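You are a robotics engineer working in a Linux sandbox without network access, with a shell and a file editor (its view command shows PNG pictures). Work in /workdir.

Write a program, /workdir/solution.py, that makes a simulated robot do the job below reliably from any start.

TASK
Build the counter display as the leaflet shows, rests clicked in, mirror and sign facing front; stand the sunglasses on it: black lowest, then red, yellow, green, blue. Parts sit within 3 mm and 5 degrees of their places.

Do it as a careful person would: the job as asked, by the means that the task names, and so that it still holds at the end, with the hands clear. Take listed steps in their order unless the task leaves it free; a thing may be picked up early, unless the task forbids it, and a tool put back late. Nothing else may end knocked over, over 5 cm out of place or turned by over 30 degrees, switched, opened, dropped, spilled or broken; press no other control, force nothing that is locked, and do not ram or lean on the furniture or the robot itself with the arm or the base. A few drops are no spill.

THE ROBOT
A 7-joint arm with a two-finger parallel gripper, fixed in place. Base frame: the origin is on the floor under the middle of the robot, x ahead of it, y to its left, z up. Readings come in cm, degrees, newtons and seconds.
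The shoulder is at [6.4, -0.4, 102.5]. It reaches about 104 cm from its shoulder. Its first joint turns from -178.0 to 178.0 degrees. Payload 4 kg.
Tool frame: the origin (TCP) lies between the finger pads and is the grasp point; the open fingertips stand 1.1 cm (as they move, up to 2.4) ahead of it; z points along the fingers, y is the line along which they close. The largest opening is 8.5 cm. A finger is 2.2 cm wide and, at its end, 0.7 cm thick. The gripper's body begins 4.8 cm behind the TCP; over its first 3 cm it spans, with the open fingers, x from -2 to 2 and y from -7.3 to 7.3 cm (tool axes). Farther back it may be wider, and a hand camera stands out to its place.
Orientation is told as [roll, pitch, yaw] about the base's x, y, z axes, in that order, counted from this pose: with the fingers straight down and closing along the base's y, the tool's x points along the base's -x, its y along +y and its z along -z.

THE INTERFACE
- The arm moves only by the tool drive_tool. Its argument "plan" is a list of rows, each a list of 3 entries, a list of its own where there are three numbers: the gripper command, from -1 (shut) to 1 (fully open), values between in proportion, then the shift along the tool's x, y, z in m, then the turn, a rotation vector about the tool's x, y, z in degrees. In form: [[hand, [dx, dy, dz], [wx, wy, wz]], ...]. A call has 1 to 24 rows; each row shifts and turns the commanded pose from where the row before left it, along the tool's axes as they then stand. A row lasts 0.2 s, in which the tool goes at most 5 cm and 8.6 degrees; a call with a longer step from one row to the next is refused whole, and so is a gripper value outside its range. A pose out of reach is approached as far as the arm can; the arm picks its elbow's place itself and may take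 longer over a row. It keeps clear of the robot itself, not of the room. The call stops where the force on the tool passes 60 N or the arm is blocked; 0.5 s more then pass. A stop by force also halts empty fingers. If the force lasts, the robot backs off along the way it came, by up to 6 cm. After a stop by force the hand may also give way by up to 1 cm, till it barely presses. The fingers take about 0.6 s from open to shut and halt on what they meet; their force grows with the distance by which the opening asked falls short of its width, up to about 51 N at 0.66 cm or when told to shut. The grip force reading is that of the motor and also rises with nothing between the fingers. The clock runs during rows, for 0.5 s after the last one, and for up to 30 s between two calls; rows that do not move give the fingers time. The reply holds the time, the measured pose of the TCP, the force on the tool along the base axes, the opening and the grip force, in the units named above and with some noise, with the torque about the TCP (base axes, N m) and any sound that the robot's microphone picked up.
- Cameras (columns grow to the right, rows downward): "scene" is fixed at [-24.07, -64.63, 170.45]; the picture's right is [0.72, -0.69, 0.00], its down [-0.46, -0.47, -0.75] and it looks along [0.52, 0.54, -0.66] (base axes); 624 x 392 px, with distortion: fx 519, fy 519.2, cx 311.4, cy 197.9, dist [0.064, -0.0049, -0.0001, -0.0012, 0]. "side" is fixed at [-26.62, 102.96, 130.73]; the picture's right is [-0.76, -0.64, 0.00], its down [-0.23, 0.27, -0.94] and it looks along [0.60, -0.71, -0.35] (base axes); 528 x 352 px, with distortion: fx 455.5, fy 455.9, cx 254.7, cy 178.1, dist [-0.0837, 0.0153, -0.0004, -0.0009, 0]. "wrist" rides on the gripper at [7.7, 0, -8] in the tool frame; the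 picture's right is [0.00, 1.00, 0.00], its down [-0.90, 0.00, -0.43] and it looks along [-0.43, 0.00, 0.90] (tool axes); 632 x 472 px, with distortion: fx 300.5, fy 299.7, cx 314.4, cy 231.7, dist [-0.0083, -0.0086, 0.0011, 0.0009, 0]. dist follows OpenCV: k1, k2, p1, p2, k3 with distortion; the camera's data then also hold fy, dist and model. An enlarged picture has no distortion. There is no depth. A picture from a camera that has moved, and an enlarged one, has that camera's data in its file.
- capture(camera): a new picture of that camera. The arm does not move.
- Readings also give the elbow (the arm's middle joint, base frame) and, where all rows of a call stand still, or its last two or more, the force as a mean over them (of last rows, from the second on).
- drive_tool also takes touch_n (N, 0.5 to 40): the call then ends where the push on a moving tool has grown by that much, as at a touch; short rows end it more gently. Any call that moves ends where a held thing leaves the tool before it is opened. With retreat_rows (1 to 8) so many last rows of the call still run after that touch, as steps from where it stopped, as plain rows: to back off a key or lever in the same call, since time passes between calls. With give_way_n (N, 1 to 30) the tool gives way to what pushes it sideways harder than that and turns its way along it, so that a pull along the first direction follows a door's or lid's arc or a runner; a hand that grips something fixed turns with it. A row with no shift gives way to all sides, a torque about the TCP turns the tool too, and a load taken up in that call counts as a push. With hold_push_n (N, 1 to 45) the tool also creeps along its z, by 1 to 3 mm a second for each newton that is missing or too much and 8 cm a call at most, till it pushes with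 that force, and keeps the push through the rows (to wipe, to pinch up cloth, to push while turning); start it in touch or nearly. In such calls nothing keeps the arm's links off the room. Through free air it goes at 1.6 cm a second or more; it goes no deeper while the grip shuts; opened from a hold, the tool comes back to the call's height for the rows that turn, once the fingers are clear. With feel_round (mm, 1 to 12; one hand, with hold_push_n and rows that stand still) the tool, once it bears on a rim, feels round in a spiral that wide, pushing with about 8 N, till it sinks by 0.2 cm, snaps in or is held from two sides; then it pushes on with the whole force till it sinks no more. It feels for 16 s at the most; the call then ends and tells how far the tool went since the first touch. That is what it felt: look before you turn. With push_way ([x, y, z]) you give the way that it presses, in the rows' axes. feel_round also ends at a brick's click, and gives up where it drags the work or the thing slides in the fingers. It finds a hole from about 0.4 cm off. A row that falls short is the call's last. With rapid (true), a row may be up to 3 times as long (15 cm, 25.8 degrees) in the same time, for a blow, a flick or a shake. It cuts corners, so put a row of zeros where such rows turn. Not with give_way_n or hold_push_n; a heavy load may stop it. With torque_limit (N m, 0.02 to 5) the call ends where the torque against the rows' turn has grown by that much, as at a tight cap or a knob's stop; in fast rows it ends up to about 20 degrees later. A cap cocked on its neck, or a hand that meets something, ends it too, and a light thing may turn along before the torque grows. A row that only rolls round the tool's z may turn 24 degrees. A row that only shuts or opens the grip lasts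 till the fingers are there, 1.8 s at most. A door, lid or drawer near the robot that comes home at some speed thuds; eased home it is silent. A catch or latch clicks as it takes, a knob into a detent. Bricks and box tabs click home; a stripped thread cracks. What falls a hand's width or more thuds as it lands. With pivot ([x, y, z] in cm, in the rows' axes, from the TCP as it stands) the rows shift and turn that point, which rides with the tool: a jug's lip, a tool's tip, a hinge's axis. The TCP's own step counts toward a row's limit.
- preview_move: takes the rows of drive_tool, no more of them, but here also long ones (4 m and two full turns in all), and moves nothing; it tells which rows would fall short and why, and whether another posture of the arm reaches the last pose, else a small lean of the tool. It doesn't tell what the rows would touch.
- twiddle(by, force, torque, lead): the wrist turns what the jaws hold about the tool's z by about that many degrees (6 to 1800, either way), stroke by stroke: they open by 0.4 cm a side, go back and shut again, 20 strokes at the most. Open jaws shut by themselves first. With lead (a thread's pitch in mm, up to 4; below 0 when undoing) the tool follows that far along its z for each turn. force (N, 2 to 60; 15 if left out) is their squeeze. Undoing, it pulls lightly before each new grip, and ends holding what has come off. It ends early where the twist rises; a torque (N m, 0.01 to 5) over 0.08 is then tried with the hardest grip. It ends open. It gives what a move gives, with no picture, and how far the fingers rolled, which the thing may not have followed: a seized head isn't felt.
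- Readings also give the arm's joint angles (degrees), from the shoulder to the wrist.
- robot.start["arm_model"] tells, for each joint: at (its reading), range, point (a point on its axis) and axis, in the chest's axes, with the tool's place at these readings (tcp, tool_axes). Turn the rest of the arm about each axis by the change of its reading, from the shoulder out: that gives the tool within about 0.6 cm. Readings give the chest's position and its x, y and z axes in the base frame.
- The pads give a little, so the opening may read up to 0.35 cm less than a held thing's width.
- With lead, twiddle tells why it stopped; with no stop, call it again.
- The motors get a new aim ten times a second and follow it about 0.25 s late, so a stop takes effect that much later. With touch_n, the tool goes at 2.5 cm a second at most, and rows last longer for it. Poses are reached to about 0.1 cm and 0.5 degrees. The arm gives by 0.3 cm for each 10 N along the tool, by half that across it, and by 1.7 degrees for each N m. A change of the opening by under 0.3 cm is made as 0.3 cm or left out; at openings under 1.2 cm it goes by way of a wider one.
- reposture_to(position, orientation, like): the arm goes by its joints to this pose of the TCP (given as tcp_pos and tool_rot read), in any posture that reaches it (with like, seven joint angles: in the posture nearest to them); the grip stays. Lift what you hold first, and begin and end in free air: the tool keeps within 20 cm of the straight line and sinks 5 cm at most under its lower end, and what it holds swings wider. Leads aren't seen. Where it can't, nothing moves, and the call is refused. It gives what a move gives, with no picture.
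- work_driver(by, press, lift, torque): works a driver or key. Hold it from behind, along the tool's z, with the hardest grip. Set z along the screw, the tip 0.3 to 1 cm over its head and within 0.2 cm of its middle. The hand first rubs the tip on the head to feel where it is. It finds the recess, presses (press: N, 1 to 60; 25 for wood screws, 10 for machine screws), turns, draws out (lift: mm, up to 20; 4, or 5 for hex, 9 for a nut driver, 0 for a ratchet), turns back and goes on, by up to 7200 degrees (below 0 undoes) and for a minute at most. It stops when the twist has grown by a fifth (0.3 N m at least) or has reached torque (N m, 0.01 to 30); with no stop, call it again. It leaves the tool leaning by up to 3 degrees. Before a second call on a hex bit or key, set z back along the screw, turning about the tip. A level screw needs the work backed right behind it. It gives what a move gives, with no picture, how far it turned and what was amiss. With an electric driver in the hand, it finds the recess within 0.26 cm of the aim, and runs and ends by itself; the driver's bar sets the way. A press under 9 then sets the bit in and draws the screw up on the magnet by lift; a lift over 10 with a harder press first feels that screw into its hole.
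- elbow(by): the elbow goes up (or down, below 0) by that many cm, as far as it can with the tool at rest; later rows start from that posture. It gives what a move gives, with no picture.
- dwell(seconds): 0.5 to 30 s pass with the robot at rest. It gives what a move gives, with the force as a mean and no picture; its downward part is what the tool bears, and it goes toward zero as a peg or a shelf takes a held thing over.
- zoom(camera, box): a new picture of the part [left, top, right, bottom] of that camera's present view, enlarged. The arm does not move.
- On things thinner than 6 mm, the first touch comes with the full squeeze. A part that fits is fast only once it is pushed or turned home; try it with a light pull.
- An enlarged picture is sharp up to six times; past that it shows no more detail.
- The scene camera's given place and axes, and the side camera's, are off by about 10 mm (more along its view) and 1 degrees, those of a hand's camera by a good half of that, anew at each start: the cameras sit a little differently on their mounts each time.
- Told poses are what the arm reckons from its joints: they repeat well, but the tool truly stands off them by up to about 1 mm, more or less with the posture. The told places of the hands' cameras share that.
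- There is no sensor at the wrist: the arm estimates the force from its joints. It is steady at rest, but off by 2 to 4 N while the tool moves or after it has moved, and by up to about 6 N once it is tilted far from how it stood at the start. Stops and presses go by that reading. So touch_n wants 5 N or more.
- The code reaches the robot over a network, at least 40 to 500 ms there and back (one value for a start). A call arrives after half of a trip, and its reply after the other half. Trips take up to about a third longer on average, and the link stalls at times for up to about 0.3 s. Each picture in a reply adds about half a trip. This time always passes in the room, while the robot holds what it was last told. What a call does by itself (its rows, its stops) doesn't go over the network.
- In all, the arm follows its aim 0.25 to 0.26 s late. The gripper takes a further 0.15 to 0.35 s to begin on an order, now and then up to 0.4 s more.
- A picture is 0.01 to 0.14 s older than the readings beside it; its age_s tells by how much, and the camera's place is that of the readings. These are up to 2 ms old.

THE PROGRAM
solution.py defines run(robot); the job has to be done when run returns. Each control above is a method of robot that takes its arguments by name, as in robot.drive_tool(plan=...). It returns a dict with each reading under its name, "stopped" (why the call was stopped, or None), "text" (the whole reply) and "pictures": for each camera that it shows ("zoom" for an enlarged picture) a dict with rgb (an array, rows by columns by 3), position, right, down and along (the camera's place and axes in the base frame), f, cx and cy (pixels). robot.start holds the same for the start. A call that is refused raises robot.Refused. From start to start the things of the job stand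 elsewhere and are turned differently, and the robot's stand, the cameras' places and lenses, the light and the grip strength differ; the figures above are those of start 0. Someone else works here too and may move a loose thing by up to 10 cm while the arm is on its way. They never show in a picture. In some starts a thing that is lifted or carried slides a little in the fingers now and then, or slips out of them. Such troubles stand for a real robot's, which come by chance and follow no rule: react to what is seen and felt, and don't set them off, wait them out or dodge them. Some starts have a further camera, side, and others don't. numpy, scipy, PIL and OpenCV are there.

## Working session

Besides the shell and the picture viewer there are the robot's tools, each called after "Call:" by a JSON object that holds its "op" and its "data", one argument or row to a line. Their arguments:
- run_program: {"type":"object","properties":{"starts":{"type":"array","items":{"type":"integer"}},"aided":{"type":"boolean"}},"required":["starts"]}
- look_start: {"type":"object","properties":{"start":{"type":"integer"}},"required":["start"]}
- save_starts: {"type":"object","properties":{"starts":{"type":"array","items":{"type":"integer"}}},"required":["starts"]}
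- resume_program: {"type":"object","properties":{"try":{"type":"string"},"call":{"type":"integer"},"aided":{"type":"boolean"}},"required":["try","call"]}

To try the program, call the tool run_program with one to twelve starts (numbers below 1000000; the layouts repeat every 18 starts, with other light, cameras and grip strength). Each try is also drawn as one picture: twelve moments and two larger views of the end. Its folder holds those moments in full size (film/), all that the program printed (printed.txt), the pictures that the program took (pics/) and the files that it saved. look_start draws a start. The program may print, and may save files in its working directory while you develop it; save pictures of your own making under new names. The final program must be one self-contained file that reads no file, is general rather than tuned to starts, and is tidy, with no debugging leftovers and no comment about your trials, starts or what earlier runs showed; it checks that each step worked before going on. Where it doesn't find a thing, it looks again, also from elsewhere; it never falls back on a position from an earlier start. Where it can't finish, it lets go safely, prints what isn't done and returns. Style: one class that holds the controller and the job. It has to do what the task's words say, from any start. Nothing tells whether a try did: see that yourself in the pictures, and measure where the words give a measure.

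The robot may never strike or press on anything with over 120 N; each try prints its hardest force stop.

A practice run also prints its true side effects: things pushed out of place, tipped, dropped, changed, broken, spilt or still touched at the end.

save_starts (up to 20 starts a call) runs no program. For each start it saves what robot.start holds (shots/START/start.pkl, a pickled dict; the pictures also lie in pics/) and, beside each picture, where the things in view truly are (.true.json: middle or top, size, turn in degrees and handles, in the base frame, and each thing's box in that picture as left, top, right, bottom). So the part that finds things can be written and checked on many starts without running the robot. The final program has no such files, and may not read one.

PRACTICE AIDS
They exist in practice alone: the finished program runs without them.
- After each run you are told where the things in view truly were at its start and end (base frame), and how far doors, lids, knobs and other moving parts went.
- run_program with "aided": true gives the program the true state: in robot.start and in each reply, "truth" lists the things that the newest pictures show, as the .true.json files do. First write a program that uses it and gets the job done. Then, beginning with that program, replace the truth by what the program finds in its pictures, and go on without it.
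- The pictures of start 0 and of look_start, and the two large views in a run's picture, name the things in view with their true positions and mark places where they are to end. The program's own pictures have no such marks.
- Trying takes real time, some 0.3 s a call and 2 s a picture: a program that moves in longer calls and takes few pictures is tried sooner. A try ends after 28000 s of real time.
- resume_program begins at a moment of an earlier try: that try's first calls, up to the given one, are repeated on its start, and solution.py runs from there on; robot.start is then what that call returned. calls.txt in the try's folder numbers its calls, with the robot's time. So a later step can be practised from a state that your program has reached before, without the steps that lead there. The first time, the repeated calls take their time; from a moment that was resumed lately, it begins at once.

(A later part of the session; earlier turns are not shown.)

View /workdir/v/a.png

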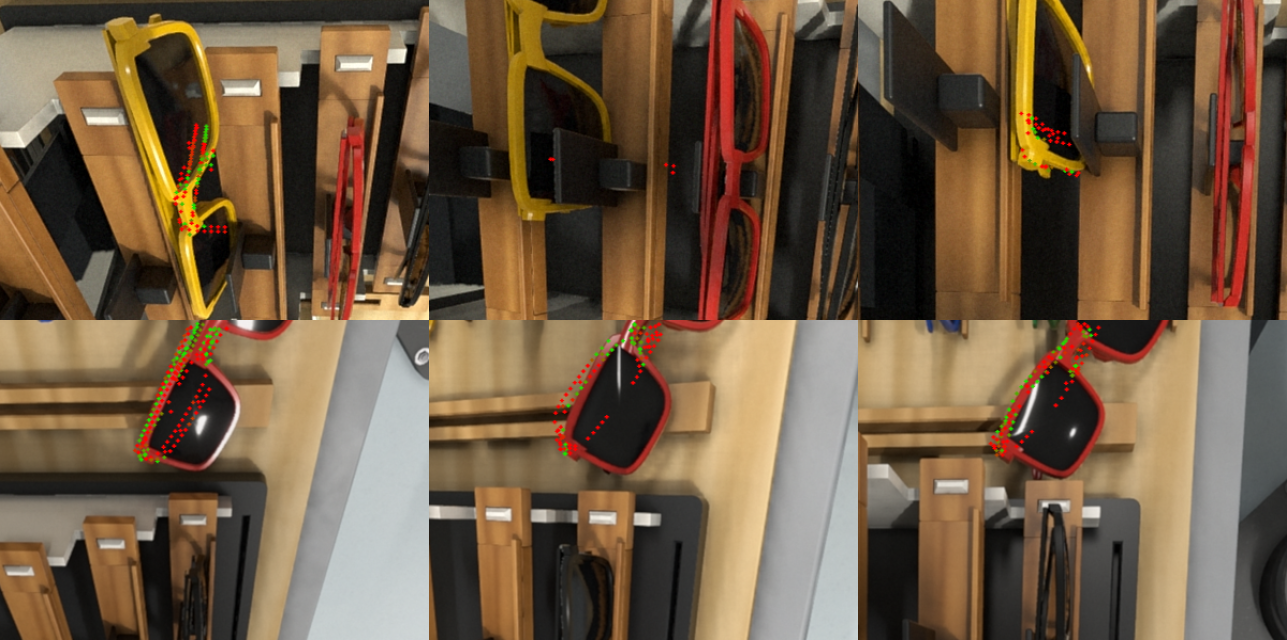

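```bash
cd /workdir && wc -l src/*.py && cat src/e_job.py
```

```text
   181 src/a_geo.py
   319 src/b_parts.py
   416 src/c_vis.py
   277 src/d_ctl.py
   814 src/e_job.py
  2007 total
    def look_from(self, target, extent, distance, heading, lean=(0, 0)):
        """Takes the camera to a free place at this distance from a point, with about this lean of
        the tool, and pictures a box of this half size round the point."""
        sight = np.radians(7)
        spot = self.wrist_seat[:3, 3] + distance * np.array([-np.sin(sight), 0, np.cos(sight)])
        changes = sorted(itertools.product(range(-40, 41, 5), repeat=2), key=np.linalg.norm)
        poses = np.array([turn("x", lean[0] + a) @ turn("y", lean[1] + b) @ turn("z", heading) @ DOWN
                          for a, b in changes])
        poses[:, :3, 3] = target - poses[:, :3, :3] @ spot
        merit = np.minimum(self.posture(poses)[0], 1) + self.gaps(poses, 3)
        self.travel(poses[np.argmax(merit.round(1))])
        return self.look(target + CORNERS[:, :3] * extent)

    def look_round(self, spot, extent, distance):
        """Pictures of a spot from three sides."""
        heading = 90 * round(attitude(self.aim)[1] / 90)
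        return [self.look_from(spot, extent, distance, heading, lean) for lean in ((22, -5), (0, -32), (-22, -5))]

    def overview(self):
        """Pictures of the whole tray, each zone from two sides."""
        zones = (((-2, -31, 1), (19, 12, 2), 36, -270, (-8, 5)), ((0, 0, 2), (16, 12, 1), 40, -270, (-15, -10)),
                 ((-2, -31, 1), (19, 12, 2), 36, -180, (5, -22)), ((-2, 29, 1), (19, 13, 1), 36, -180, (0, -25)),
                 ((-3, 29, 1), (20, 13, 1), 36, -90, (8, 12)), ((0, 0, 2), (16, 12, 1), 40, -90, (15, -10)))
        return [self.look_from(apply(self.tray.pose, target), *rest) for target, *rest in zones]

    def outline(self, thing, pose):
        return (pose @ thing.shape.solids @ CORNERS.T)[:, :3].swapaxes(1, 2).reshape(-1, 3)

    def look_at(self, part, *poses, margin=1.5, camera=None):
        """A picture enlarged to the part at these poses."""
        return self.look(np.concatenate([self.outline(part, pose) for pose in poses]), margin, camera)

    def steadied(self, view, play, reach, *without):
        """Corrects a fixed camera's pose by the things whose places are known. Gives the fit."""
        shapes = [moved(thing.shape, thing.pose) for thing in self.things(self.held, *without)]
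        cover = np.concatenate([self.room] + [self.pose_of(thing) @ thing.shape.solids for thing in without])
        found = fit([view], shapes, np.eye(4), stiffness(play, view.pose), cover, reach)
        view.pose = inverse(found.pose) @ view.pose
        return found

    def far_views(self, part, *poses):
        """Pictures of a part from those fixed cameras that can make out its surroundings."""
        views = [self.look_at(part, *poses, margin=5, camera=camera) for camera in self.cameras.values()]
        fits = [self.steadied(view, (0.15, 0.15, 0.1, 0.01, 0.01, 0.05), 0.4, part) for view in views]
        return [view for view, found in zip(views, fits) if found.support > 0.3 and found.count > 100]

    # ------------------------------------------------------------------------ the survey

    def set_kit(self, base, tray):
        """Takes over the poses of the base and the tray, with the parts in their holders."""
        self.base.pose, self.tray.pose = levelled(base), levelled(tray)
        self.room = self.tray.pose @ SURROUNDINGS
        for name, known in KINDS.items():
            for part, home in zip([part for part in self.parts if part.name == name], known.homes):
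                part.pose = self.tray.pose @ home

    def find_base(self):
        """Looks for the base from high up, from one place after another. Gives the view."""
        height = self.shoulder[2] + 10
        self.lift(max(height + 4 - self.tool[2, 3], 0))
        self.straighten(shift(46, 10, height + 3) @ turn("z", -180) @ DOWN)
        for x, y in ((52, 10), (52, -12), (52, 32), (62, 10), (42, 20)):
            self.travel(self.eased(shift(x, y, height) @ turn("z", -180) @ turn("y", 20) @ DOWN))
            view = self.look()
            prior = stiffness([3, 3, 3, 0.3, 0.3, 5])
            fits = [fit([view], [BASE], guess, prior, self.room, 1.5)
                    for guess in base_guesses(view)]
            best = max(fits, key=lambda found: found.support, default=None)
            if best and best.support > 0.5:
                self.set_kit(best.pose, best.pose)
                return view
        return None

    def learn_colour(self, views):
        """Notes how the tray's wood looks to the camera of these views."""
        grid = apply(self.tray.pose, list(itertools.product(range(-16, 16), range(-39, 40), [0])))
        colours = np.concatenate([colours_at(view, grid[visible(view, grid, self.solids())]) for view in views])
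        views[0].camera.wood = np.median(tones(colours), axis=0) if len(colours) > 100 else None

    def align(self, views, things, reaches, rise, tries=1):
        """Finds the true seat of the hand's camera together with the pose of the kit, from several
        first guesses if asked. Gives the share of the edges that is borne out."""
        frame, cover = self.base.pose, self.solids(*things)
        shapes = [moved(thing.shape, inverse(frame) @ thing.pose) for thing in things]
        draws = np.r_[np.zeros((1, 3)), np.random.default_rng(0).normal(0, 0.9, (tries - 1, 3))]
        results = [calibrate(views, shapes, shift(*draw) @ frame, cover, self.wrist.mount, reaches, rise)
                   for draw in draws]
        pose, self.wrist.mount, support = max(results, key=lambda result: result[2])
        for view in views:
            view.pose = view.told @ self.wrist.mount
        self.set_kit(pose, pose @ inverse(frame) @ self.tray.pose)
        return support

    def feel_base(self):
        """Takes the kit's height from a light touch of the shut fingertips on the base."""
        self.opening = 0.0
        spot = self.base.pose @ BASE_SEAT @ shift(-4, 0, tip_ahead(0)) @ turn("z", -90) @ DOWN
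        self.travel(shift(0, 0, 2.5) @ spot)
        for _ in range(4):
            height = self.tool[2, 3]
            self.follow([shift(0, 0, -2.5) @ spot], pace=0.4, touch_n=7)
            if height - self.tool[2, 3] < 0.15:
                break
        rise = shift(0, 0, self.tool[2, 3] - spot[2, 3])
        self.set_kit(rise @ self.base.pose, rise @ self.tray.pose)
        self.lift(4)

    def set_up_camera(self, camera):
        """Finds a fixed camera's true pose. Tells whether the camera can be used."""
        view = self.look(self.outline(self.tray, self.tray.pose), 4, camera)
        self.learn_colour([view])
        if camera.wood is None:
            return False
        pans = [spin(np.radians([tilt, pan, 0])) for tilt, pan in itertools.product(np.arange(-3.5, 3.6, 0.35), repeat=2)]
        view.pose = view.told @ pans[np.argmax(agreement(view, pans, self.things(), self.solids))]
        for reach in (1.5, 0.7):
            found = self.steadied(view, (1, 1, 1.5, 0.5, 0.5, 1), reach)
            self.learn_colour([view])
        camera.mount = inverse(view.told) @ view.pose
        return found.support > 0.3 and camera.wood is not None

    def survey(self):
        """Finds the kit, learns its colour and the cameras' true poses, and finds the parts.
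        Tells whether the pictures agree with all that."""
        self.wrist.mount, self.wrist.wood = np.eye(4), None
        first = self.find_base()
        if first is None:
            return False
        views, sides = self.overview() + [first], self.parts[:2]
        for tries in (8, 1):
            self.learn_colour(views)
            self.align(views, [self.base, self.tray] + sides, (2.0, 1.2, 0.6, 0.3), 3, tries)
        self.feel_base()
        self.align(views, [self.base], (0.6, 0.3), 0.003)
        play = stiffness((1, 1, 0.01, 0.01, 0.01, 2))
        self.set_kit(self.base.pose, fit(views, [TRAY], self.tray.pose, play, self.solids(self.tray), 1.0).pose)
        support = self.align(views, [self.base, self.tray], (0.3, 0.15, 0.1), 0.003)
        self.take_stock(views[:-1])
        self.lift(18)
        if support < 0.45 or sum(part.pose is None for part in self.parts) > 4:
            return False
        self.cameras = {name: camera for name, camera in self.cameras.items() if self.set_up_camera(camera)}
        return True

    # ------------------------------------------------------------------------ keeping track

    def sighting(self, views, part, pose, play, reach=0.5):
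        """Fits a part to the pictures near a pose; play counts along level axes."""
        prior, solids = level_stiffness(play, part.shape, pose), self.solids(part)
        return best_of(fit(views, [part.shape], pose, prior, solids, distance) for distance in (reach, 0.2))

    def borne_out(self, part, found, least=0.33):
        return found.support > least and found.weakest > part.kind.sure * found.support and found.count >= 20

    def refit(self, views, part, pose, reach=0.5):
        """Fits a part that stands or lies near a pose. A shelf may be the other way round."""
        tilt = 1.5 if part.name in ("glasses", "mirror", "sign") else 0.5
        ways = 1 if part.name != "shelf" else 2 if pose[2, 2] > 0.995 else 4
        return max((self.sighting(views, part, guess, (0.4, 0.4, 0.08, 0.5, tilt, 3), reach)
                    for guess in flipped(part.shape, pose)[:ways]), key=evidence)

    def recognise(self, views, part, poses, reach=0.5, least=0.33):
        """Takes the part to be near one of these poses if the pictures bear that out."""
        finds = [self.refit(views, part, pose, reach) for pose in poses]
        finds = [found for found in finds if self.borne_out(part, found, least)]
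        if finds:
            part.pose = best_of(finds).pose
        return bool(finds)

    def in_view(self, views, part, pose):
        """Tells whether the pictures would show most of the part at this pose."""
        points = np.concatenate([apply(pose @ box, INNER) for box in part.shape.solids])
        return np.any([visible(view, points, self.solids(part)) for view in views], 0).mean() > 0.65

    def free_homes(self, part):
        others = [other.pose for other in self.parts
                  if other.name == part.name and other.pose is not None and other is not self.held]
        homes = [self.tray.pose @ home for home in part.kind.homes]
        return [home for home in homes if all(difference(home, pose)[0] > 1 for pose in others)]

    def lose(self, part):
        """Notes that it is no longer known where a part is."""
        self.doubt = self.outline(part, self.pose_of(part)).mean(0)
        self.built.pop(part.place, None)
        part.last, part.pose, part.place, part.failed = self.pose_of(part), None, None, []
        if part is self.held:
            self.held = None

    def take_stock(self, views):
        """Checks where the loose parts are, and searches the pictures for those that are not.
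        Tells whether all of them are found."""
        loose = [part for part in self.parts if part.place is None and part is not self.held]
        for part in [part for part in loose if part.pose is not None and self.in_view(views, part, part.pose)
                     and not self.recognise(views, part, [part.pose], least=0.4)]:
            self.lose(part)
        for part in loose:
            if part.pose is None:
                self.recognise(views, part, self.free_homes(part), least=0.45)
        for sort in dict.fromkeys((part.name, part.colour) for part in loose):
            missing = [part for part in loose if (part.name, part.colour) == sort and part.pose is None]
            if missing:
                self.search(views, missing)
        self.doubt = None
        return all(part.pose is not None for part in loose)

    def clear_doubt(self):
        """Looks closely at the place where something has gone amiss, and then all over the tray and
        the display if need be."""
        spot = np.r_[self.doubt[:2], self.tray.pose[2, 3] + 1]
        self.lift(5)
        views = self.look_round(spot, (13, 15, 1), 32)
        if not self.take_stock(views):
            self.take_stock(views + self.overview())
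        if self.built and abs(apply(inverse(self.base.pose), spot)[1]) < 18:
            self.inspect()

    def leaning(self, views, part, poses):
        """Fits of a part that may lean any way, from these first guesses."""
        return [self.sighting(views, part, pose, (0.6, 0.6, 0.6, 6, 6, 6), 0.8) for pose in poses]

    def improved(self, views, part, found):
        """A fit, or a clearly better one with the part raised, tilted or turned over."""
        for _ in range(3):
            poses = [shift(0, 0, 0.4) @ found.pose @ about(part.shape.pivot, turn(axis, angle))
                     for axis in "xyz" for angle in (-18, 18)] + flipped(part.shape, found.pose)
            best = max(self.leaning(views, part, poses), key=evidence)
            if evidence(best) < evidence(found) + 0.05 * found.count:
                break
            found = best
        return found

    def search(self, views, missing):
        """Looks for parts of one sort that lie flat on the tray or the base and, unless they show
        beyond doubt, for those that lean."""
        part, shape, finds, tried = missing[0], missing[0].shape, [], np.zeros((0, 4, 4))
        views = [unexplained(view, self.things(self.held), self.solids()) for view in views]
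        for floor, below in ((self.tray.pose, [self.tray]), (self.base.pose @ BASE_SEAT, [self.tray, self.base])):
            standing = self.solids(*below)[len(self.room):]
            finds += [self.sighting(views, part, guess, (0.6, 0.6, 0.08, 0.3, 0.3, 8), 0.6)
                      for stance in part.kind.stances
                      for guess in flat_guesses(views, floor, shape, stance, standing, len(missing) + 3)]
            if self.adopt(views, missing, finds, 0.66):
                return
        painted = altered(shape, solids=GLASSES_FRAME, body=shape.tint) if part.colour else shape
        for least in (0.6, 0.5, 0, 0):
            guesses = loose_guesses(views, self.tray.pose, painted, np.concatenate([self.solids(), tried]))
            tried = np.concatenate([tried, grown(guesses[0] @ shape.solids, 0.5)])
            finds += self.leaning(views, part, [pose for guess in guesses for pose in flipped(shape, guess)])
            finds.sort(key=evidence)
            finds[-2:] = [self.improved(views, part, found) for found in finds[-2:]]
            if self.adopt(views, missing, finds, least):
                return

    def credible(self, views, part, found):
        """Tells whether a fit shows a part that isn't known yet."""
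        others = [other.pose @ other.shape.solids for other in self.things(self.tray, self.base, self.held)
                  if other.place is None or other.name == part.name]
        filled = filling(views, part.shape, found.pose, self.solids(self.tray)[len(self.room):])
< truncated lines 266-496 >
...or back in (4.5, 2.5, 0)], pace=0.8, touch_n=9):
            self.settle(goal)
        self.unload(free)
        if difference(self.tool, goal)[0] < 0.45 and self.in_place(part):
            return True
        self.back_off(move)
        return False

    def in_place(self, part):
        """Tells whether a part that lies free is still between the fingers."""
        if any(difference(part.pose, self.tray.pose @ home)[0] < 1 for home in part.kind.homes) or part.place:
            return True
        expected = part.pose
        return (self.recognise([self.look_at(part, expected)], part, [expected])
                and max(np.divide(difference(expected, part.pose), (0.5, 5))) < 1)

    def pick(self, move):
        """Takes the part and draws it clear. Tells whether it is in the hand."""
        part, grip = move.part, move.grip
        if not self.approach(move):
            return False
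        move.origin = part.pose
        self.set_opening(0.0)
        if 0.5 * grip.width < self.width < 1.2 * grip.width + 0.15:
            self.take_over(part, grip)
            if self.draw_out(part):
                return True
        self.release(grip.width + min(grip.spread, 1.1))
        self.back_off(move)
        return False

    def draw_out(self, part):
        """Draws the held part clear of where it stood, rocking it if it sticks."""
        top = self.tool[2, 3] + part.kind.lift
        for rock in (0, 4, -8, 8, -8, 8, -8):
            raised = shift(0, 0, min(top - self.tool[2, 3], 0.5 if rock else np.inf)) @ self.aim
            self.follow([self.eased(raised @ turn("y", rock))], pace=0.5, touch_n=14)
            if self.tool[2, 3] > top - 0.4 or self.hand_empty():
                return True
        return False

    def back_off(self, move):
        """Gives up a grip that has not worked."""
        move.part.failed.append(move.grip)
        self.doubt = move.part.pose[:3, 3]
        self.withdraw()

    def hand_empty(self):
        return self.width < 0.12

    def take_over(self, part, grip):
        """Counts the part as held: flat between the pads, and along them where it was seen."""
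        offset = untwist(inverse(self.tool) @ self.pose_of(part) @ grip.pose)
        self.held, part.pose = part, twist(offset * (1, 0, 1, 0, 1, 0)) @ inverse(grip.pose)
        self.built.pop(part.place, None)
        part.place = None

    def release(self, opening):
        part = self.held
        if part:
            pose, self.held = self.pose_of(part), None
            self.put(part, pose)
        self.set_opening(opening)

    def withdraw(self):
        """Draws the open fingers back along themselves."""
        self.follow([self.eased(self.aim @ shift(0, 0, -back)) for back in (2.5, 5)], pace=0.8, touch_n=12)

    def goal_of(self, move):
        return self.seat(move.place) if move.place else move.stage

    def carry_pose(self, move, height):
        """The tool's pose with the held part at this height over its goal."""
        tilt = about((0, 0, move.part.kind.nose), turn("y", -move.place_tilt))
        return shift(0, 0, height) @ self.goal_of(move) @ tilt @ inverse(move.part.pose)

    def height_left(self, move):
        return self.tool[2, 3] - self.carry_pose(move, 0)[2, 3]

    def line_up(self, move, heights):
        """Brings the held part over its goal, by sight of both. Tells whether that has worked."""
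        part = move.part
        for height in heights:
            if self.hand_empty() or (not self.travel(self.eased(self.carry_pose(move, part.kind.entry + height)))
                                     and self.stopped):
                return False
            views = [self.look_at(part, self.pose_of(part), self.goal_of(move), margin=2 + height)]
            if move.place:
                self.track_display(views[0], self.hosts(move.place), part)
            seen = self.track_held(views + self.far_views(part, self.pose_of(part), self.goal_of(move)))
        return seen

    def hover(self, move, aside=np.eye(4)):
        """Brings the part just over its seat, or beside it. Gives the force in free air."""
        pose, free = aside @ self.carry_pose(move, move.part.kind.entry + 0.5), self.force
        if not self.follow([pose], pace=0.6, touch_n=8):
            return free
        self.settle(pose)
        return self.force

    def touch_down(self, move, aside=np.eye(4)):
        self.follow([aside @ self.carry_pose(move, -0.25)], pace=0.3, touch_n=7)

    def lower(self, move):
        """Lowers the part until it bears on something, and feels for its seat if it is not in it yet.
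        Tells whether it is in, and gives the force in free air."""
        free, caught = self.hover(move), move.part.kind.caught
        self.touch_down(move)
        if self.height_left(move) > caught and not self.hand_empty() and "snap" not in self.heard:
            self.run_rows([self.aim] * 3, hold_push_n=9, feel_round=3.5, push_way=(-self.aim[2, :3]).tolist())
        return -0.5 < self.height_left(move) < caught or "snap" in self.heard, free

    def thread(self, move):
        """Sets the mirror on the posts just behind their slots, slides it along itself until its
        notches drop over them, and draws it forward into the slots, the end farther from the hand
        first. Tells whether it is in, and gives the force in free air."""
        goal, near = self.goal_of(move), np.copysign(1, move.grip.contact[1])
        lead = about((0, 8.2 * near, 1.4), turn("x", 0.5 * near) @ turn("z", -0.3 * near))
        aside = goal @ shift(0.55) @ lead @ inverse(goal)
        free = self.hover(move, aside)
        self.touch_down(move, aside)
        if self.height_left(move) > 3.1:
            self.wipe(goal[:3, 1], [0.1] * 6 + [-0.1] * 12, 0.8)
        if self.height_left(move) > 3.1:
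            return False, free
        return self.height_left(move) < 1.7 or self.wipe(goal[:3, 0], [-0.1] * 18, 0.17), free

    def wipe(self, way, steps, enough):
        """Bears down lightly on the mirror and slides it step by step, following it down where it
        drops. Tells whether both of its ends have sunk enough."""
        def ends():
            return apply(self.pose_of(self.held), [(0, -8.2, 1.4), (0, 8.2, 1.4)])[:, 2]

        self.lift(-0.3, pace=0.3)
        start, level = ends(), self.tool[2, 3]
        for step in steps:
            self.run_rows([shift(*step * way) @ self.aim])
            while level - self.tool[2, 3] > 0.1 and (start - ends()).min() < 1.2:
                drop, level = level - self.tool[2, 3], self.tool[2, 3]
                self.lift(-drop, pace=0.3)
            if (start - ends()).min() > enough or self.hand_empty():
                return not self.hand_empty()
        return False

    def press(self, free, limit):
        """Presses down, harder and harder, until something clicks."""
        for _ in range(8):
            load = self.force[2] - free[2]
            if "snap" in self.heard or load > limit - 3:
                break
            self.lift(-min(0.6, (limit - load) / 24), pace=0.3)
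        return "snap" in self.heard

    def set_upright(self, move):
        """Loosens the grip so that the part slides home, and pushes it upright if it went in tilted."""
        part, grip, tilt = move.part, move.grip, move.place_tilt
        contact = apply(self.pose_of(part), grip.contact)
        push = apply(self.goal_of(move) @ shift(0.2), grip.contact) - contact
        self.release(grip.width + grip.play)
        if tilt > 3 and move.place == ("mirror", 0):
            self.follow([self.eased(shift(*push[:2], 0) @ self.aim)], pace=0.3, touch_n=8)
            self.follow([self.eased(shift(-0.3, 0, 2.3) @ self.aim)], pace=0.6)
        self.put(part, self.goal_of(move))

    def insert(self, move):
        """Sets the held part into its place or on its stage, and lets go of it once it is in."""
        part, self.heard = move.part, ""
        for attempt in range(6):
            if not self.line_up(move, (2.2, 0.6)[attempt % 2:]):
                if self.hand_empty():
                    return False
                self.lift(1.5, pace=0.5)
                continue
            inside, free = self.thread(move) if move.place == ("mirror", 0) else self.lower(move)
            if self.hand_empty():
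                return False
            if inside:
                if move.place and part.name == "rest":
                    part.clicked = self.press(free, 42)
                self.unload(free)
                self.set_upright(move)
                self.withdraw()
                return True
            self.unload(free)
            self.lift(part.kind.entry + 0.6 - self.height_left(move), pace=0.5)
        return False

    def put_back(self, move):
        """Sets the held part down where it was taken from."""
        move.place, move.place_tilt = None, move.pick_tilt
        move.stage = move.outcome = move.origin
        if not self.insert(move) and not self.hand_empty():
            self.follow([self.carry_pose(move, 0)], pace=0.3, touch_n=7)
            self.set_upright(move)
            self.withdraw()
        move.part.failed.append(move.grip)

    def carry_out(self, move):
        """Makes a move. Tells whether it has brought the part into a place on the display."""
        part = move.part
        if not self.pick(move):
            return False
        if not self.insert(move) and not self.hand_empty():
            self.put_back(move)
        if self.held:
            self.lose(part)
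            self.set_opening(3.0)
        elif move.place:
            self.built[move.place], part.place, part.sits = part, move.place, False
        else:
            part.pose, self.doubt = move.outcome, move.outcome[:3, 3]
        return part.place is not None

    def push_home(self, part):
        """Presses a rest that stands in its socket with the shut fingertips until it clicks."""
        tips = self.pose_of(part) @ shift(-0.5, 0, 1.9 + tip_ahead(0))
        self.opening = 0.0
        choices = [tips @ turn("z", heading) @ DOWN for heading in (180, 0)]
        goal = max(choices, key=lambda pose: self.gaps([shift(0, 0, 3) @ pose])[0])
        self.travel(shift(0, 0, 3) @ goal)
        self.heard, free = "", self.force
        self.follow([shift(0, 0, -0.3) @ goal], pace=0.4, touch_n=8)
        part.clicked = self.press(free, 54)
        self.unload(free)
        self.lift(4)

    def seated(self, place, views, thorough=False):
        """Tells whether the pictures show the part of this place in its seat; None if they don't
        show it at all."""
        part, seat = self.built[place], self.seat(place)
        finds = [self.sighting(views, part, shift(0, 0, rise) @ seat, (0.3, 0.3, 0.25, 2, 2, 2))
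                 for rise in (0, 0.7 * part.kind.entry)]
        if thorough:
            finds.append(hunt(views, part.shape, seat, level_stiffness((0.8, 0.8, 0.8, 5, 12, 5), part.shape, seat),
                              self.solids(part)))
        found = best_of(finds)
        if not self.borne_out(part, found):
            return None
        part.pose = found.pose
        middle = part.shape.edges.reshape(-1, 3).mean(0)
        distance = np.linalg.norm(apply(found.pose, middle) - apply(seat, middle))
        if distance > 0.28 or difference(found.pose, seat)[1] > 4.5:
            return False
        part.pose = fit(views, [part.shape], seat, stiffness(part.kind.slack), self.solids(part), 0.3).pose
        return True

    def check(self, place):
        """Looks at a part that has just been set in, from more sides if in doubt, and presses a rest
        that has not clicked."""
        part = self.built[place]
        view = self.look_at(part, part.pose, margin=3)
        self.track_display(view, self.hosts(place), part)
        verdict = self.seated(place, [view] + self.far_views(part, part.pose))
        if not verdict:
            points = self.outline(part, self.seat(place))
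            views = self.look_round(points.mean(0), np.ptp(points, axis=0) / 2 + 2, 22)
            verdict = self.seated(place, views + self.far_views(part, part.pose), True)
        if verdict is None:
            self.lose(part)
        elif verdict and part.name == "rest" and not part.clicked:
            self.push_home(part)
        part.sits = bool(verdict)
        return part.sits

    # ------------------------------------------------------------------------ the job

    def inspect(self):
        """Looks over the parts that stand loosely on the display: they may have been knocked since."""
        views = self.look_round(apply(self.base.pose, (0, 0, 12)), (15, 10, 12), 36)
        self.track_display(views[1], [], None)
        carriers = [host.place for place in self.built for host in self.hosts(place)]
        for place in [place for place in self.built if place[0] != "rest" and place not in carriers]:
            if not self.seated(place, views):
                self.check(place)

    def open_places(self):
        return [place for place in PLACES if place not in self.built or not self.built[place].sits]

    def fill(self):
        """Fills the open places in their order, with as many tries as it takes, within reason.
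        Tells whether there is a part in each."""
        tries = dict.fromkeys(PLACES, 12)
        while True:
            while self.doubt is not None:
                self.clear_doubt()
            place = next((place for place in self.open_places() if tries[place] > 0 or place not in self.built), None)
            if place is None or tries[place] <= 0:
                return place is None
            move = self.choose(place)
            tries[place] -= 1 if move else 4
            if move is None:
                self.take_stock(self.overview())
            elif self.carry_out(move):
                self.check(place)

    def build(self):
        """Does the job, as far as it can be done."""
        if not any(self.survey() for _ in range(3)):
            return
        for _ in range(3):
            if not self.fill():
                return
            self.inspect()
            if not self.open_places():
                return

    def finish(self):
        """Sets down what may still be in the hand, and draws the hand clear of the work."""
        if self.held:
            self.lift(self.tray.pose[2, 3] - self.tool[2, 3], pace=0.5, touch_n=7)
            self.release(self.width + 0.85)
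            self.withdraw()
        if self.tray.pose is not None:
            self.travel(self.eased(self.tray.pose @ shift(-8, 0, 40) @ turn("z", attitude(self.aim)[1]) @ DOWN))


def run(robot):
    builder = DisplayBuilder(robot)
    try:
        builder.build()
    except robot.Refused as refusal:
        print("The robot refused a move:", refusal)
    builder.finish()
    undone = builder.open_places()
    if undone:
        print("Not done:", ", ".join(f"{name} {number + 1}" for name, number in undone))
```

```bash
cd /workdir && sed -n 258,500p src/e_job.py
```

```text
        filled = filling(views, part.shape, found.pose, self.solids(self.tray)[len(self.room):])
        return (filled > 0.45 and self.borne_out(part, found, max(1.2 - filled, 0.45))
                and clearance((found.pose @ part.shape.solids)[None], np.concatenate(others + [self.room]))[0] > -0.4)

    def adopt(self, views, missing, finds, least):
        """Takes the best finds for the missing parts, and tells whether none is missing any more."""
        for found in sorted(finds, key=evidence, reverse=True):
            if missing and found.support > least and self.credible(views, missing[-1], found):
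                part = missing.pop()
                part.pose = self.right_way_round(views, part, self.improved(views, part, found).pose)
        return not missing

    def right_way_round(self, views, part, pose):
        """The outlines of the sign and the mirror don't tell their fronts from their backs. They are
        taken not to have swapped ends in falling, and the sign's front is told by its colour."""
        def teal_in_front(pose):
            solids, total = np.concatenate([self.solids(part), pose @ part.shape.solids]), 0.0
            for view, side in itertools.product(views, (-1, 1)):
                points = apply(pose, list(itertools.product([0.16 * side], range(-6, 7), (0.5, 1.7, 2.9))))
                total -= side * (tint_at(view, points[visible(view, points, solids)], TINTS["teal"]) - 0.35).sum()
            return total

        if part.name not in ("sign", "mirror"):
            return pose
        last = self.tray.pose if part.last is None else part.last
        ways = flipped(part.shape, pose)[:2 if part.name == "mirror" else 4]
        return max((way for way in ways if way[:3, 1] @ last[:3, 1] >= 0), key=teal_in_front)

    def track_display(self, view, hosts, without):
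        """Fits the base with all that stands on it to a picture, and then the hosts one by one."""
        members = [self.base] + [part for part in self.built.values() if part is not without]
        frame = self.base.pose
        shapes = [moved(member.shape, inverse(frame) @ member.pose) for member in members]
        cover = self.solids(*members)
        near, wide = (stiffness((play, play, 0.06, 0.03, 0.03, 1.5 * play)) for play in (0.25, 1.5))
        found = fit([view], shapes, frame, near, cover, 0.5)
        if found.support < 0.62:
            finds = [found, fit([view], shapes, frame, wide, cover, 2.0)]
            finds += [fit([view], shapes, found.pose @ shift(x, y), near, cover, 0.4)
                      for x, y in ((0, 0.6), (0, -0.6), (0.6, 0), (-0.6, 0))]
            best = best_of(finds)
            found = best if best.support > found.support + 0.05 else found
        if found.support < 0.4 or found.count < 30:
            return False
        for member in members:
            member.pose = levelled(found.pose) @ inverse(frame) @ member.pose
        for host in hosts:
            found = fit([view], [host.shape], host.pose, stiffness(host.kind.slack), self.solids(host), 0.3)
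            if found.support > 0.4:
                host.pose = found.pose
        return True

    def track_held(self, views):
        """Fits the held part to the pictures: it may have slid along the pads or turned between them."""
        part, pose, solids = self.held, self.pose_of(self.held), self.solids(self.held)
        give = 3 if part.name == "glasses" else 1
        tight, loose, wide = (
            stiffness((slide, 0.06 * give, slide / 2, 0.7 * give, twisting, 0.7 * give), inverse(part.pose))
            for slide, twisting in ((0.07, 1), (0.6, 5), (1.5, 10)))
        found = fit(views, [part.shape], pose, tight, solids, 0.3)
        slid = fit(views, [part.shape], pose, loose, solids, 1.0)
        if slid.support > found.support + 0.04:
            found = slid
        if found.support < 0.4:
            far = hunt(views, part.shape, pose, wide, solids)
            if far.support > found.support + 0.15 and self.borne_out(part, far, 0.5):
                found = far
        if found.support < 0.3 or found.count < 20:
            return False
        self.put(part, found.pose)
        return True

    # ------------------------------------------------------------------------ planning

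    def hosts(self, place):
        """The parts that carry the part of this place."""
        name, number = place
        if name in ("rest", "glasses"):
            return [self.built["shelf", number]]
        return [self.built["side", side] for side in (0, 1)] if name in ("shelf", "mirror") else []

    def seat(self, place):
        """Where the part of this place belongs."""
        name, number = place
        if name == "side":
            return self.base.pose @ BASE_SEAT @ shift(0.9, (8.2, -8.2)[number], -1.1)
        if name == "sign":
            return self.base.pose @ BASE_SEAT @ shift(-13.4, 0, -1.1)
        if name in ("rest", "glasses"):
            return self.hosts(place)[0].pose @ shift(-0.1 if name == "rest" else -0.55, 0, 0.9)
        point = (12, 0, 14.8) if name == "mirror" else (STEP_RUN * number - 10.6, 0, STEP_RISE * number + 2.7)
        left, right = (apply(side.pose, point) for side in self.hosts(place))
        return shift(*(left + right) / 2) @ turn("z", np.degrees(np.arctan2(*(left - right)[:2] * (-1, 1))))

    def tool_for(self, part, grip, tilt, placing):
        """The tool's pose in the part's frame. A part that is set in tilts with the hand; one that
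        is taken tilts as far as its holder lets it, and the pads make up the rest."""
        if placing:
            return about((0, 0, part.kind.nose), turn("y", -tilt)) @ grip.pose
        play = min(tilt, part.kind.play)
        return turn("y", -play) @ about(grip.contact, turn("y", play - tilt)) @ grip.entry

    def righted(self, grip, tilt):
        """Where a tilted hand, with the grip loosened, has pushed the part upright."""
        return shift(0.2 * (tilt > 3)) @ about(grip.contact, turn("y", -tilt)) @ grip.pose

    def access(self, part, pose, tilts=(0,), placing=False):
        """For each grip of the part at this pose: what it costs to have the hand there
        (infinite where it can't be), and the tilt to use."""
        known, obstacles = part.kind, self.solids(part)
        choices = list(itertools.product(known.grips, tilts))
        tools = pose @ np.array([self.tool_for(part, *choice, placing) for choice in choices])
        pushed = placing and part.name == "mirror"
        last = pose @ np.array([self.righted(*choice) for choice in choices]) if pushed else tools
        rise = known.entry + 0.5 if placing else known.lift
        poses = np.stack([tools, shift(0, 0, rise) @ tools, last, last @ shift(0, 0, -2)], 1)
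        room, _, roll = (value.reshape(-1, 4) for value in self.posture(poses.reshape(-1, 4, 4)))
        costs = (np.tile(np.subtract(tilts, tilts[0]), len(known.grips)) ** 2 / (30 if placing else 12)
                 + np.maximum(1 - room[:, :2].min(1), 0) + np.maximum(np.abs(roll[:, 0]) - 160, 0) / 8)
        costs[(room[:, :2].min(1) < 0) | (tools[:, 2, 2] > 0.02)] = np.inf
        costs += 40 * np.maximum(tools[:, 2, 2] + 0.2, 0)
        wrists = tools[:, :2, 3] - (self.hand_length + 5) * tools[:, :2, 2] - self.shoulder[:2]
        costs += np.maximum(30 - np.linalg.norm(wrists, axis=1), 0) / 2
        sizes = np.array([(grip.width, grip.play if placing else grip.spread) for grip, _ in choices])
        for width, extra in np.unique(sizes, axis=0):
            chosen = (sizes == (width, extra)).all(1) & np.isfinite(costs)
            if chosen.any():
                bodies = poses[chosen].reshape(-1, 1, 4, 4) @ hand_boxes(width + extra)
                fingers, rest = (clearance(body, obstacles, 0.8).reshape(-1, 4).min(1)
                                 for body in (bodies[:, :4], bodies[:, 4:]))
                shut = clearance(tools[chosen, None] @ hand_boxes(width)[:4], obstacles, 0.8)
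                costs[chosen] += np.where((fingers < 0.03) | (rest < 0.15) | (shut < 0.02), np.inf,
                                          15 * np.maximum(0.25 - np.minimum(fingers, shut + 0.1), 0) + 25 * (0.8 - rest) ** 2)
        costs = costs.reshape(len(known.grips), -1)
        return costs.min(1), np.array(tilts)[costs.argmin(1)]

    def stages(self, part):
        """Ways to set a part down to grip it anew: the pose in which it is let go, and the one in
        which it ends. It can go into a holder, onto a free spot or over the end of a ledge; a shelf
        can also be let go on a slant, to drop upright."""
        known, solids = part.kind, self.solids(part)
        obstacles = solids[solids[:, 2, 3] + np.abs(solids[:, 2, :3]).sum(1) > self.tray.pose[2, 3] + 0.2]
        middle = (0.6 * (part.name == "side"), 0, 0)
        poses = [home @ about(middle, turn("z", flip)) for home in self.free_homes(part)
                 for flip in ((0, 180) if part.name in ("rest", "side") else (0,))]
        for ledge, flip, stance in itertools.product(LEDGES, (0, 180), known.stances):
            pose = self.tray.pose @ ledge @ turn("z", flip) @ stance
            if part.name != "rest" and clearance((shift(0, 0, 0.3) @ pose @ part.shape.solids)[None], obstacles)[0] > 0:
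                poses.append(pose)
        spots = [self.tray.pose @ shift(x, y, 0) for x in range(-15, 10, 3) for y in (25, 29, 33)]
        spots.sort(key=lambda spot: difference(spot, self.tray.pose @ shift(-3, 29))[0])
        slants = []
        for yaw, stance in itertools.product(range(0, 360, 45), known.stances):
            lying = np.array(spots) @ turn("z", yaw) @ stance
            gaps = clearance(lying[:, None] @ part.shape.solids, obstacles, 4.0)
            if gaps.max() > 0.5:
                poses.append(lying[np.argmax(gaps.round(1))])
                if part.name == "shelf" and stance[2, 2] > 0.9:
                    slants += [(poses[-1] @ about((1.5 * side, 0, 0), turn("y", 50 * side)), poses[-1]) for side in (-1, 1)]
        return [(pose, pose) for pose in poses] + slants

    def blocked(self, place, part):
        """Tells whether another loose part lies where this one is to go."""
        body = shift(0, 0, 0.5) @ self.seat(place) @ part.shape.solids
        return any(clearance(body[None], other.pose @ other.shape.solids)[0] < -0.1
                   for other in self.things(self.tray, self.base, part) if other.place is None)

    def plan(self, part, place, staged):
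        """The first move of the cheapest way to bring a part to its place, or None."""
        known = part.kind
        own = np.array([grip.cost + 6 * sum(grip is other for other in part.failed) for grip in known.grips])
        taking, pick_tilts = self.access(part, part.pose, known.pick_tilts)
        placing, place_tilts = self.access(part, self.seat(place), known.place_tilts, True)
        if self.blocked(place, part):
            placing += np.inf
        stages = self.stages(part) if staged else []
        setting = np.array([placing + [0 if grip.final else 25 for grip in known.grips]]
                           + [self.access(part, pose, placing=True)[0] for pose, _ in stages])
        onward = np.r_[0, np.full(len(stages), np.inf)]
        if stages:
            retaking = np.array([self.access(part, pose)[0] for _, pose in stages])
            for _ in range(3):
                onward[1:] = ((own + retaking[:, None] + setting).min(2) + 12 + onward).min(1)
        totals = own + taking + setting + onward[:, None]
        index, grip = np.unravel_index(np.argmin(totals), totals.shape)
        if not np.isfinite(totals[index, grip]):
            return None
        move = Record(part=part, grip=known.grips[grip], cost=totals[index, grip], pick_tilt=pick_tilts[grip],
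                      place=place, place_tilt=place_tilts[grip])
        if index:
            move.place, move.place_tilt, (move.stage, move.outcome) = None, 0, stages[index - 1]
        return move

    def in_the_way(self, part):
        """Tells whether a part reaches into the room that the display takes."""
        room = self.base.pose @ boxes((-14.5, 14.5, -10, 10, 0, 30))
        return clearance((part.pose @ part.shape.solids)[None], room)[0] < 0

    def choose(self, place):
        """The best next move toward filling a place. A part that has fallen onto the display comes
        first, since the next one might shut it in."""
        name, number = place
        parts = [self.built[place]] if place in self.built else [
            part for part in self.parts if part.name == name and part.place is None
            and part.pose is not None and part.colour in (None, GLASSES_ORDER[number])]
        fallen = [part for part in parts if self.in_the_way(part)]
        for group, staged in itertools.product((fallen, parts), (False, True)):
            moves = [move for move in (self.plan(part, place, staged) for part in group) if move]
            best = min(moves, key=lambda move: move.cost, default=None)
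            if best and (staged or best.grip.final):
                return best
        return None

    # ------------------------------------------------------------------------ handling

    def approach(self, move):
        """Brings the open fingers round the part, as long as it is seen to be where it was."""
        part, grip = move.part, move.grip
        hold = self.tool_for(part, grip, move.pick_tilt, False)
        self.opening = grip.width + grip.spread
        if not self.travel(self.eased(part.pose @ hold @ shift(0, 0, -5.5))):
            self.doubt = self.tool[:3, 3]
            return False
        expected = part.pose
        if not self.recognise([self.look_at(part, expected)], part, [expected], 0.7):
            self.doubt = part.pose[:3, 3]
            part.failed.append(grip)
            return False
        if max(np.divide(difference(expected, part.pose), (0.6, 5))) > 1:
            return False
        goal, free = part.pose @ hold, self.force
        if self.follow([self.eased(goal @ shift(0, 0, -back)) for back in (4.5, 2.5, 0)], pace=0.8, touch_n=9):
            self.settle(goal)
        self.unload(free)
        if difference(self.tool, goal)[0] < 0.45 and self.in_place(part):
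            return True
        self.back_off(move)
        return False

    def in_place(self, part):
        """Tells whether a part that lies free is still between the fingers."""
        if any(difference(part.pose, self.tray.pose @ home)[0] < 1 for home in part.kind.homes) or part.place:
            return True
```

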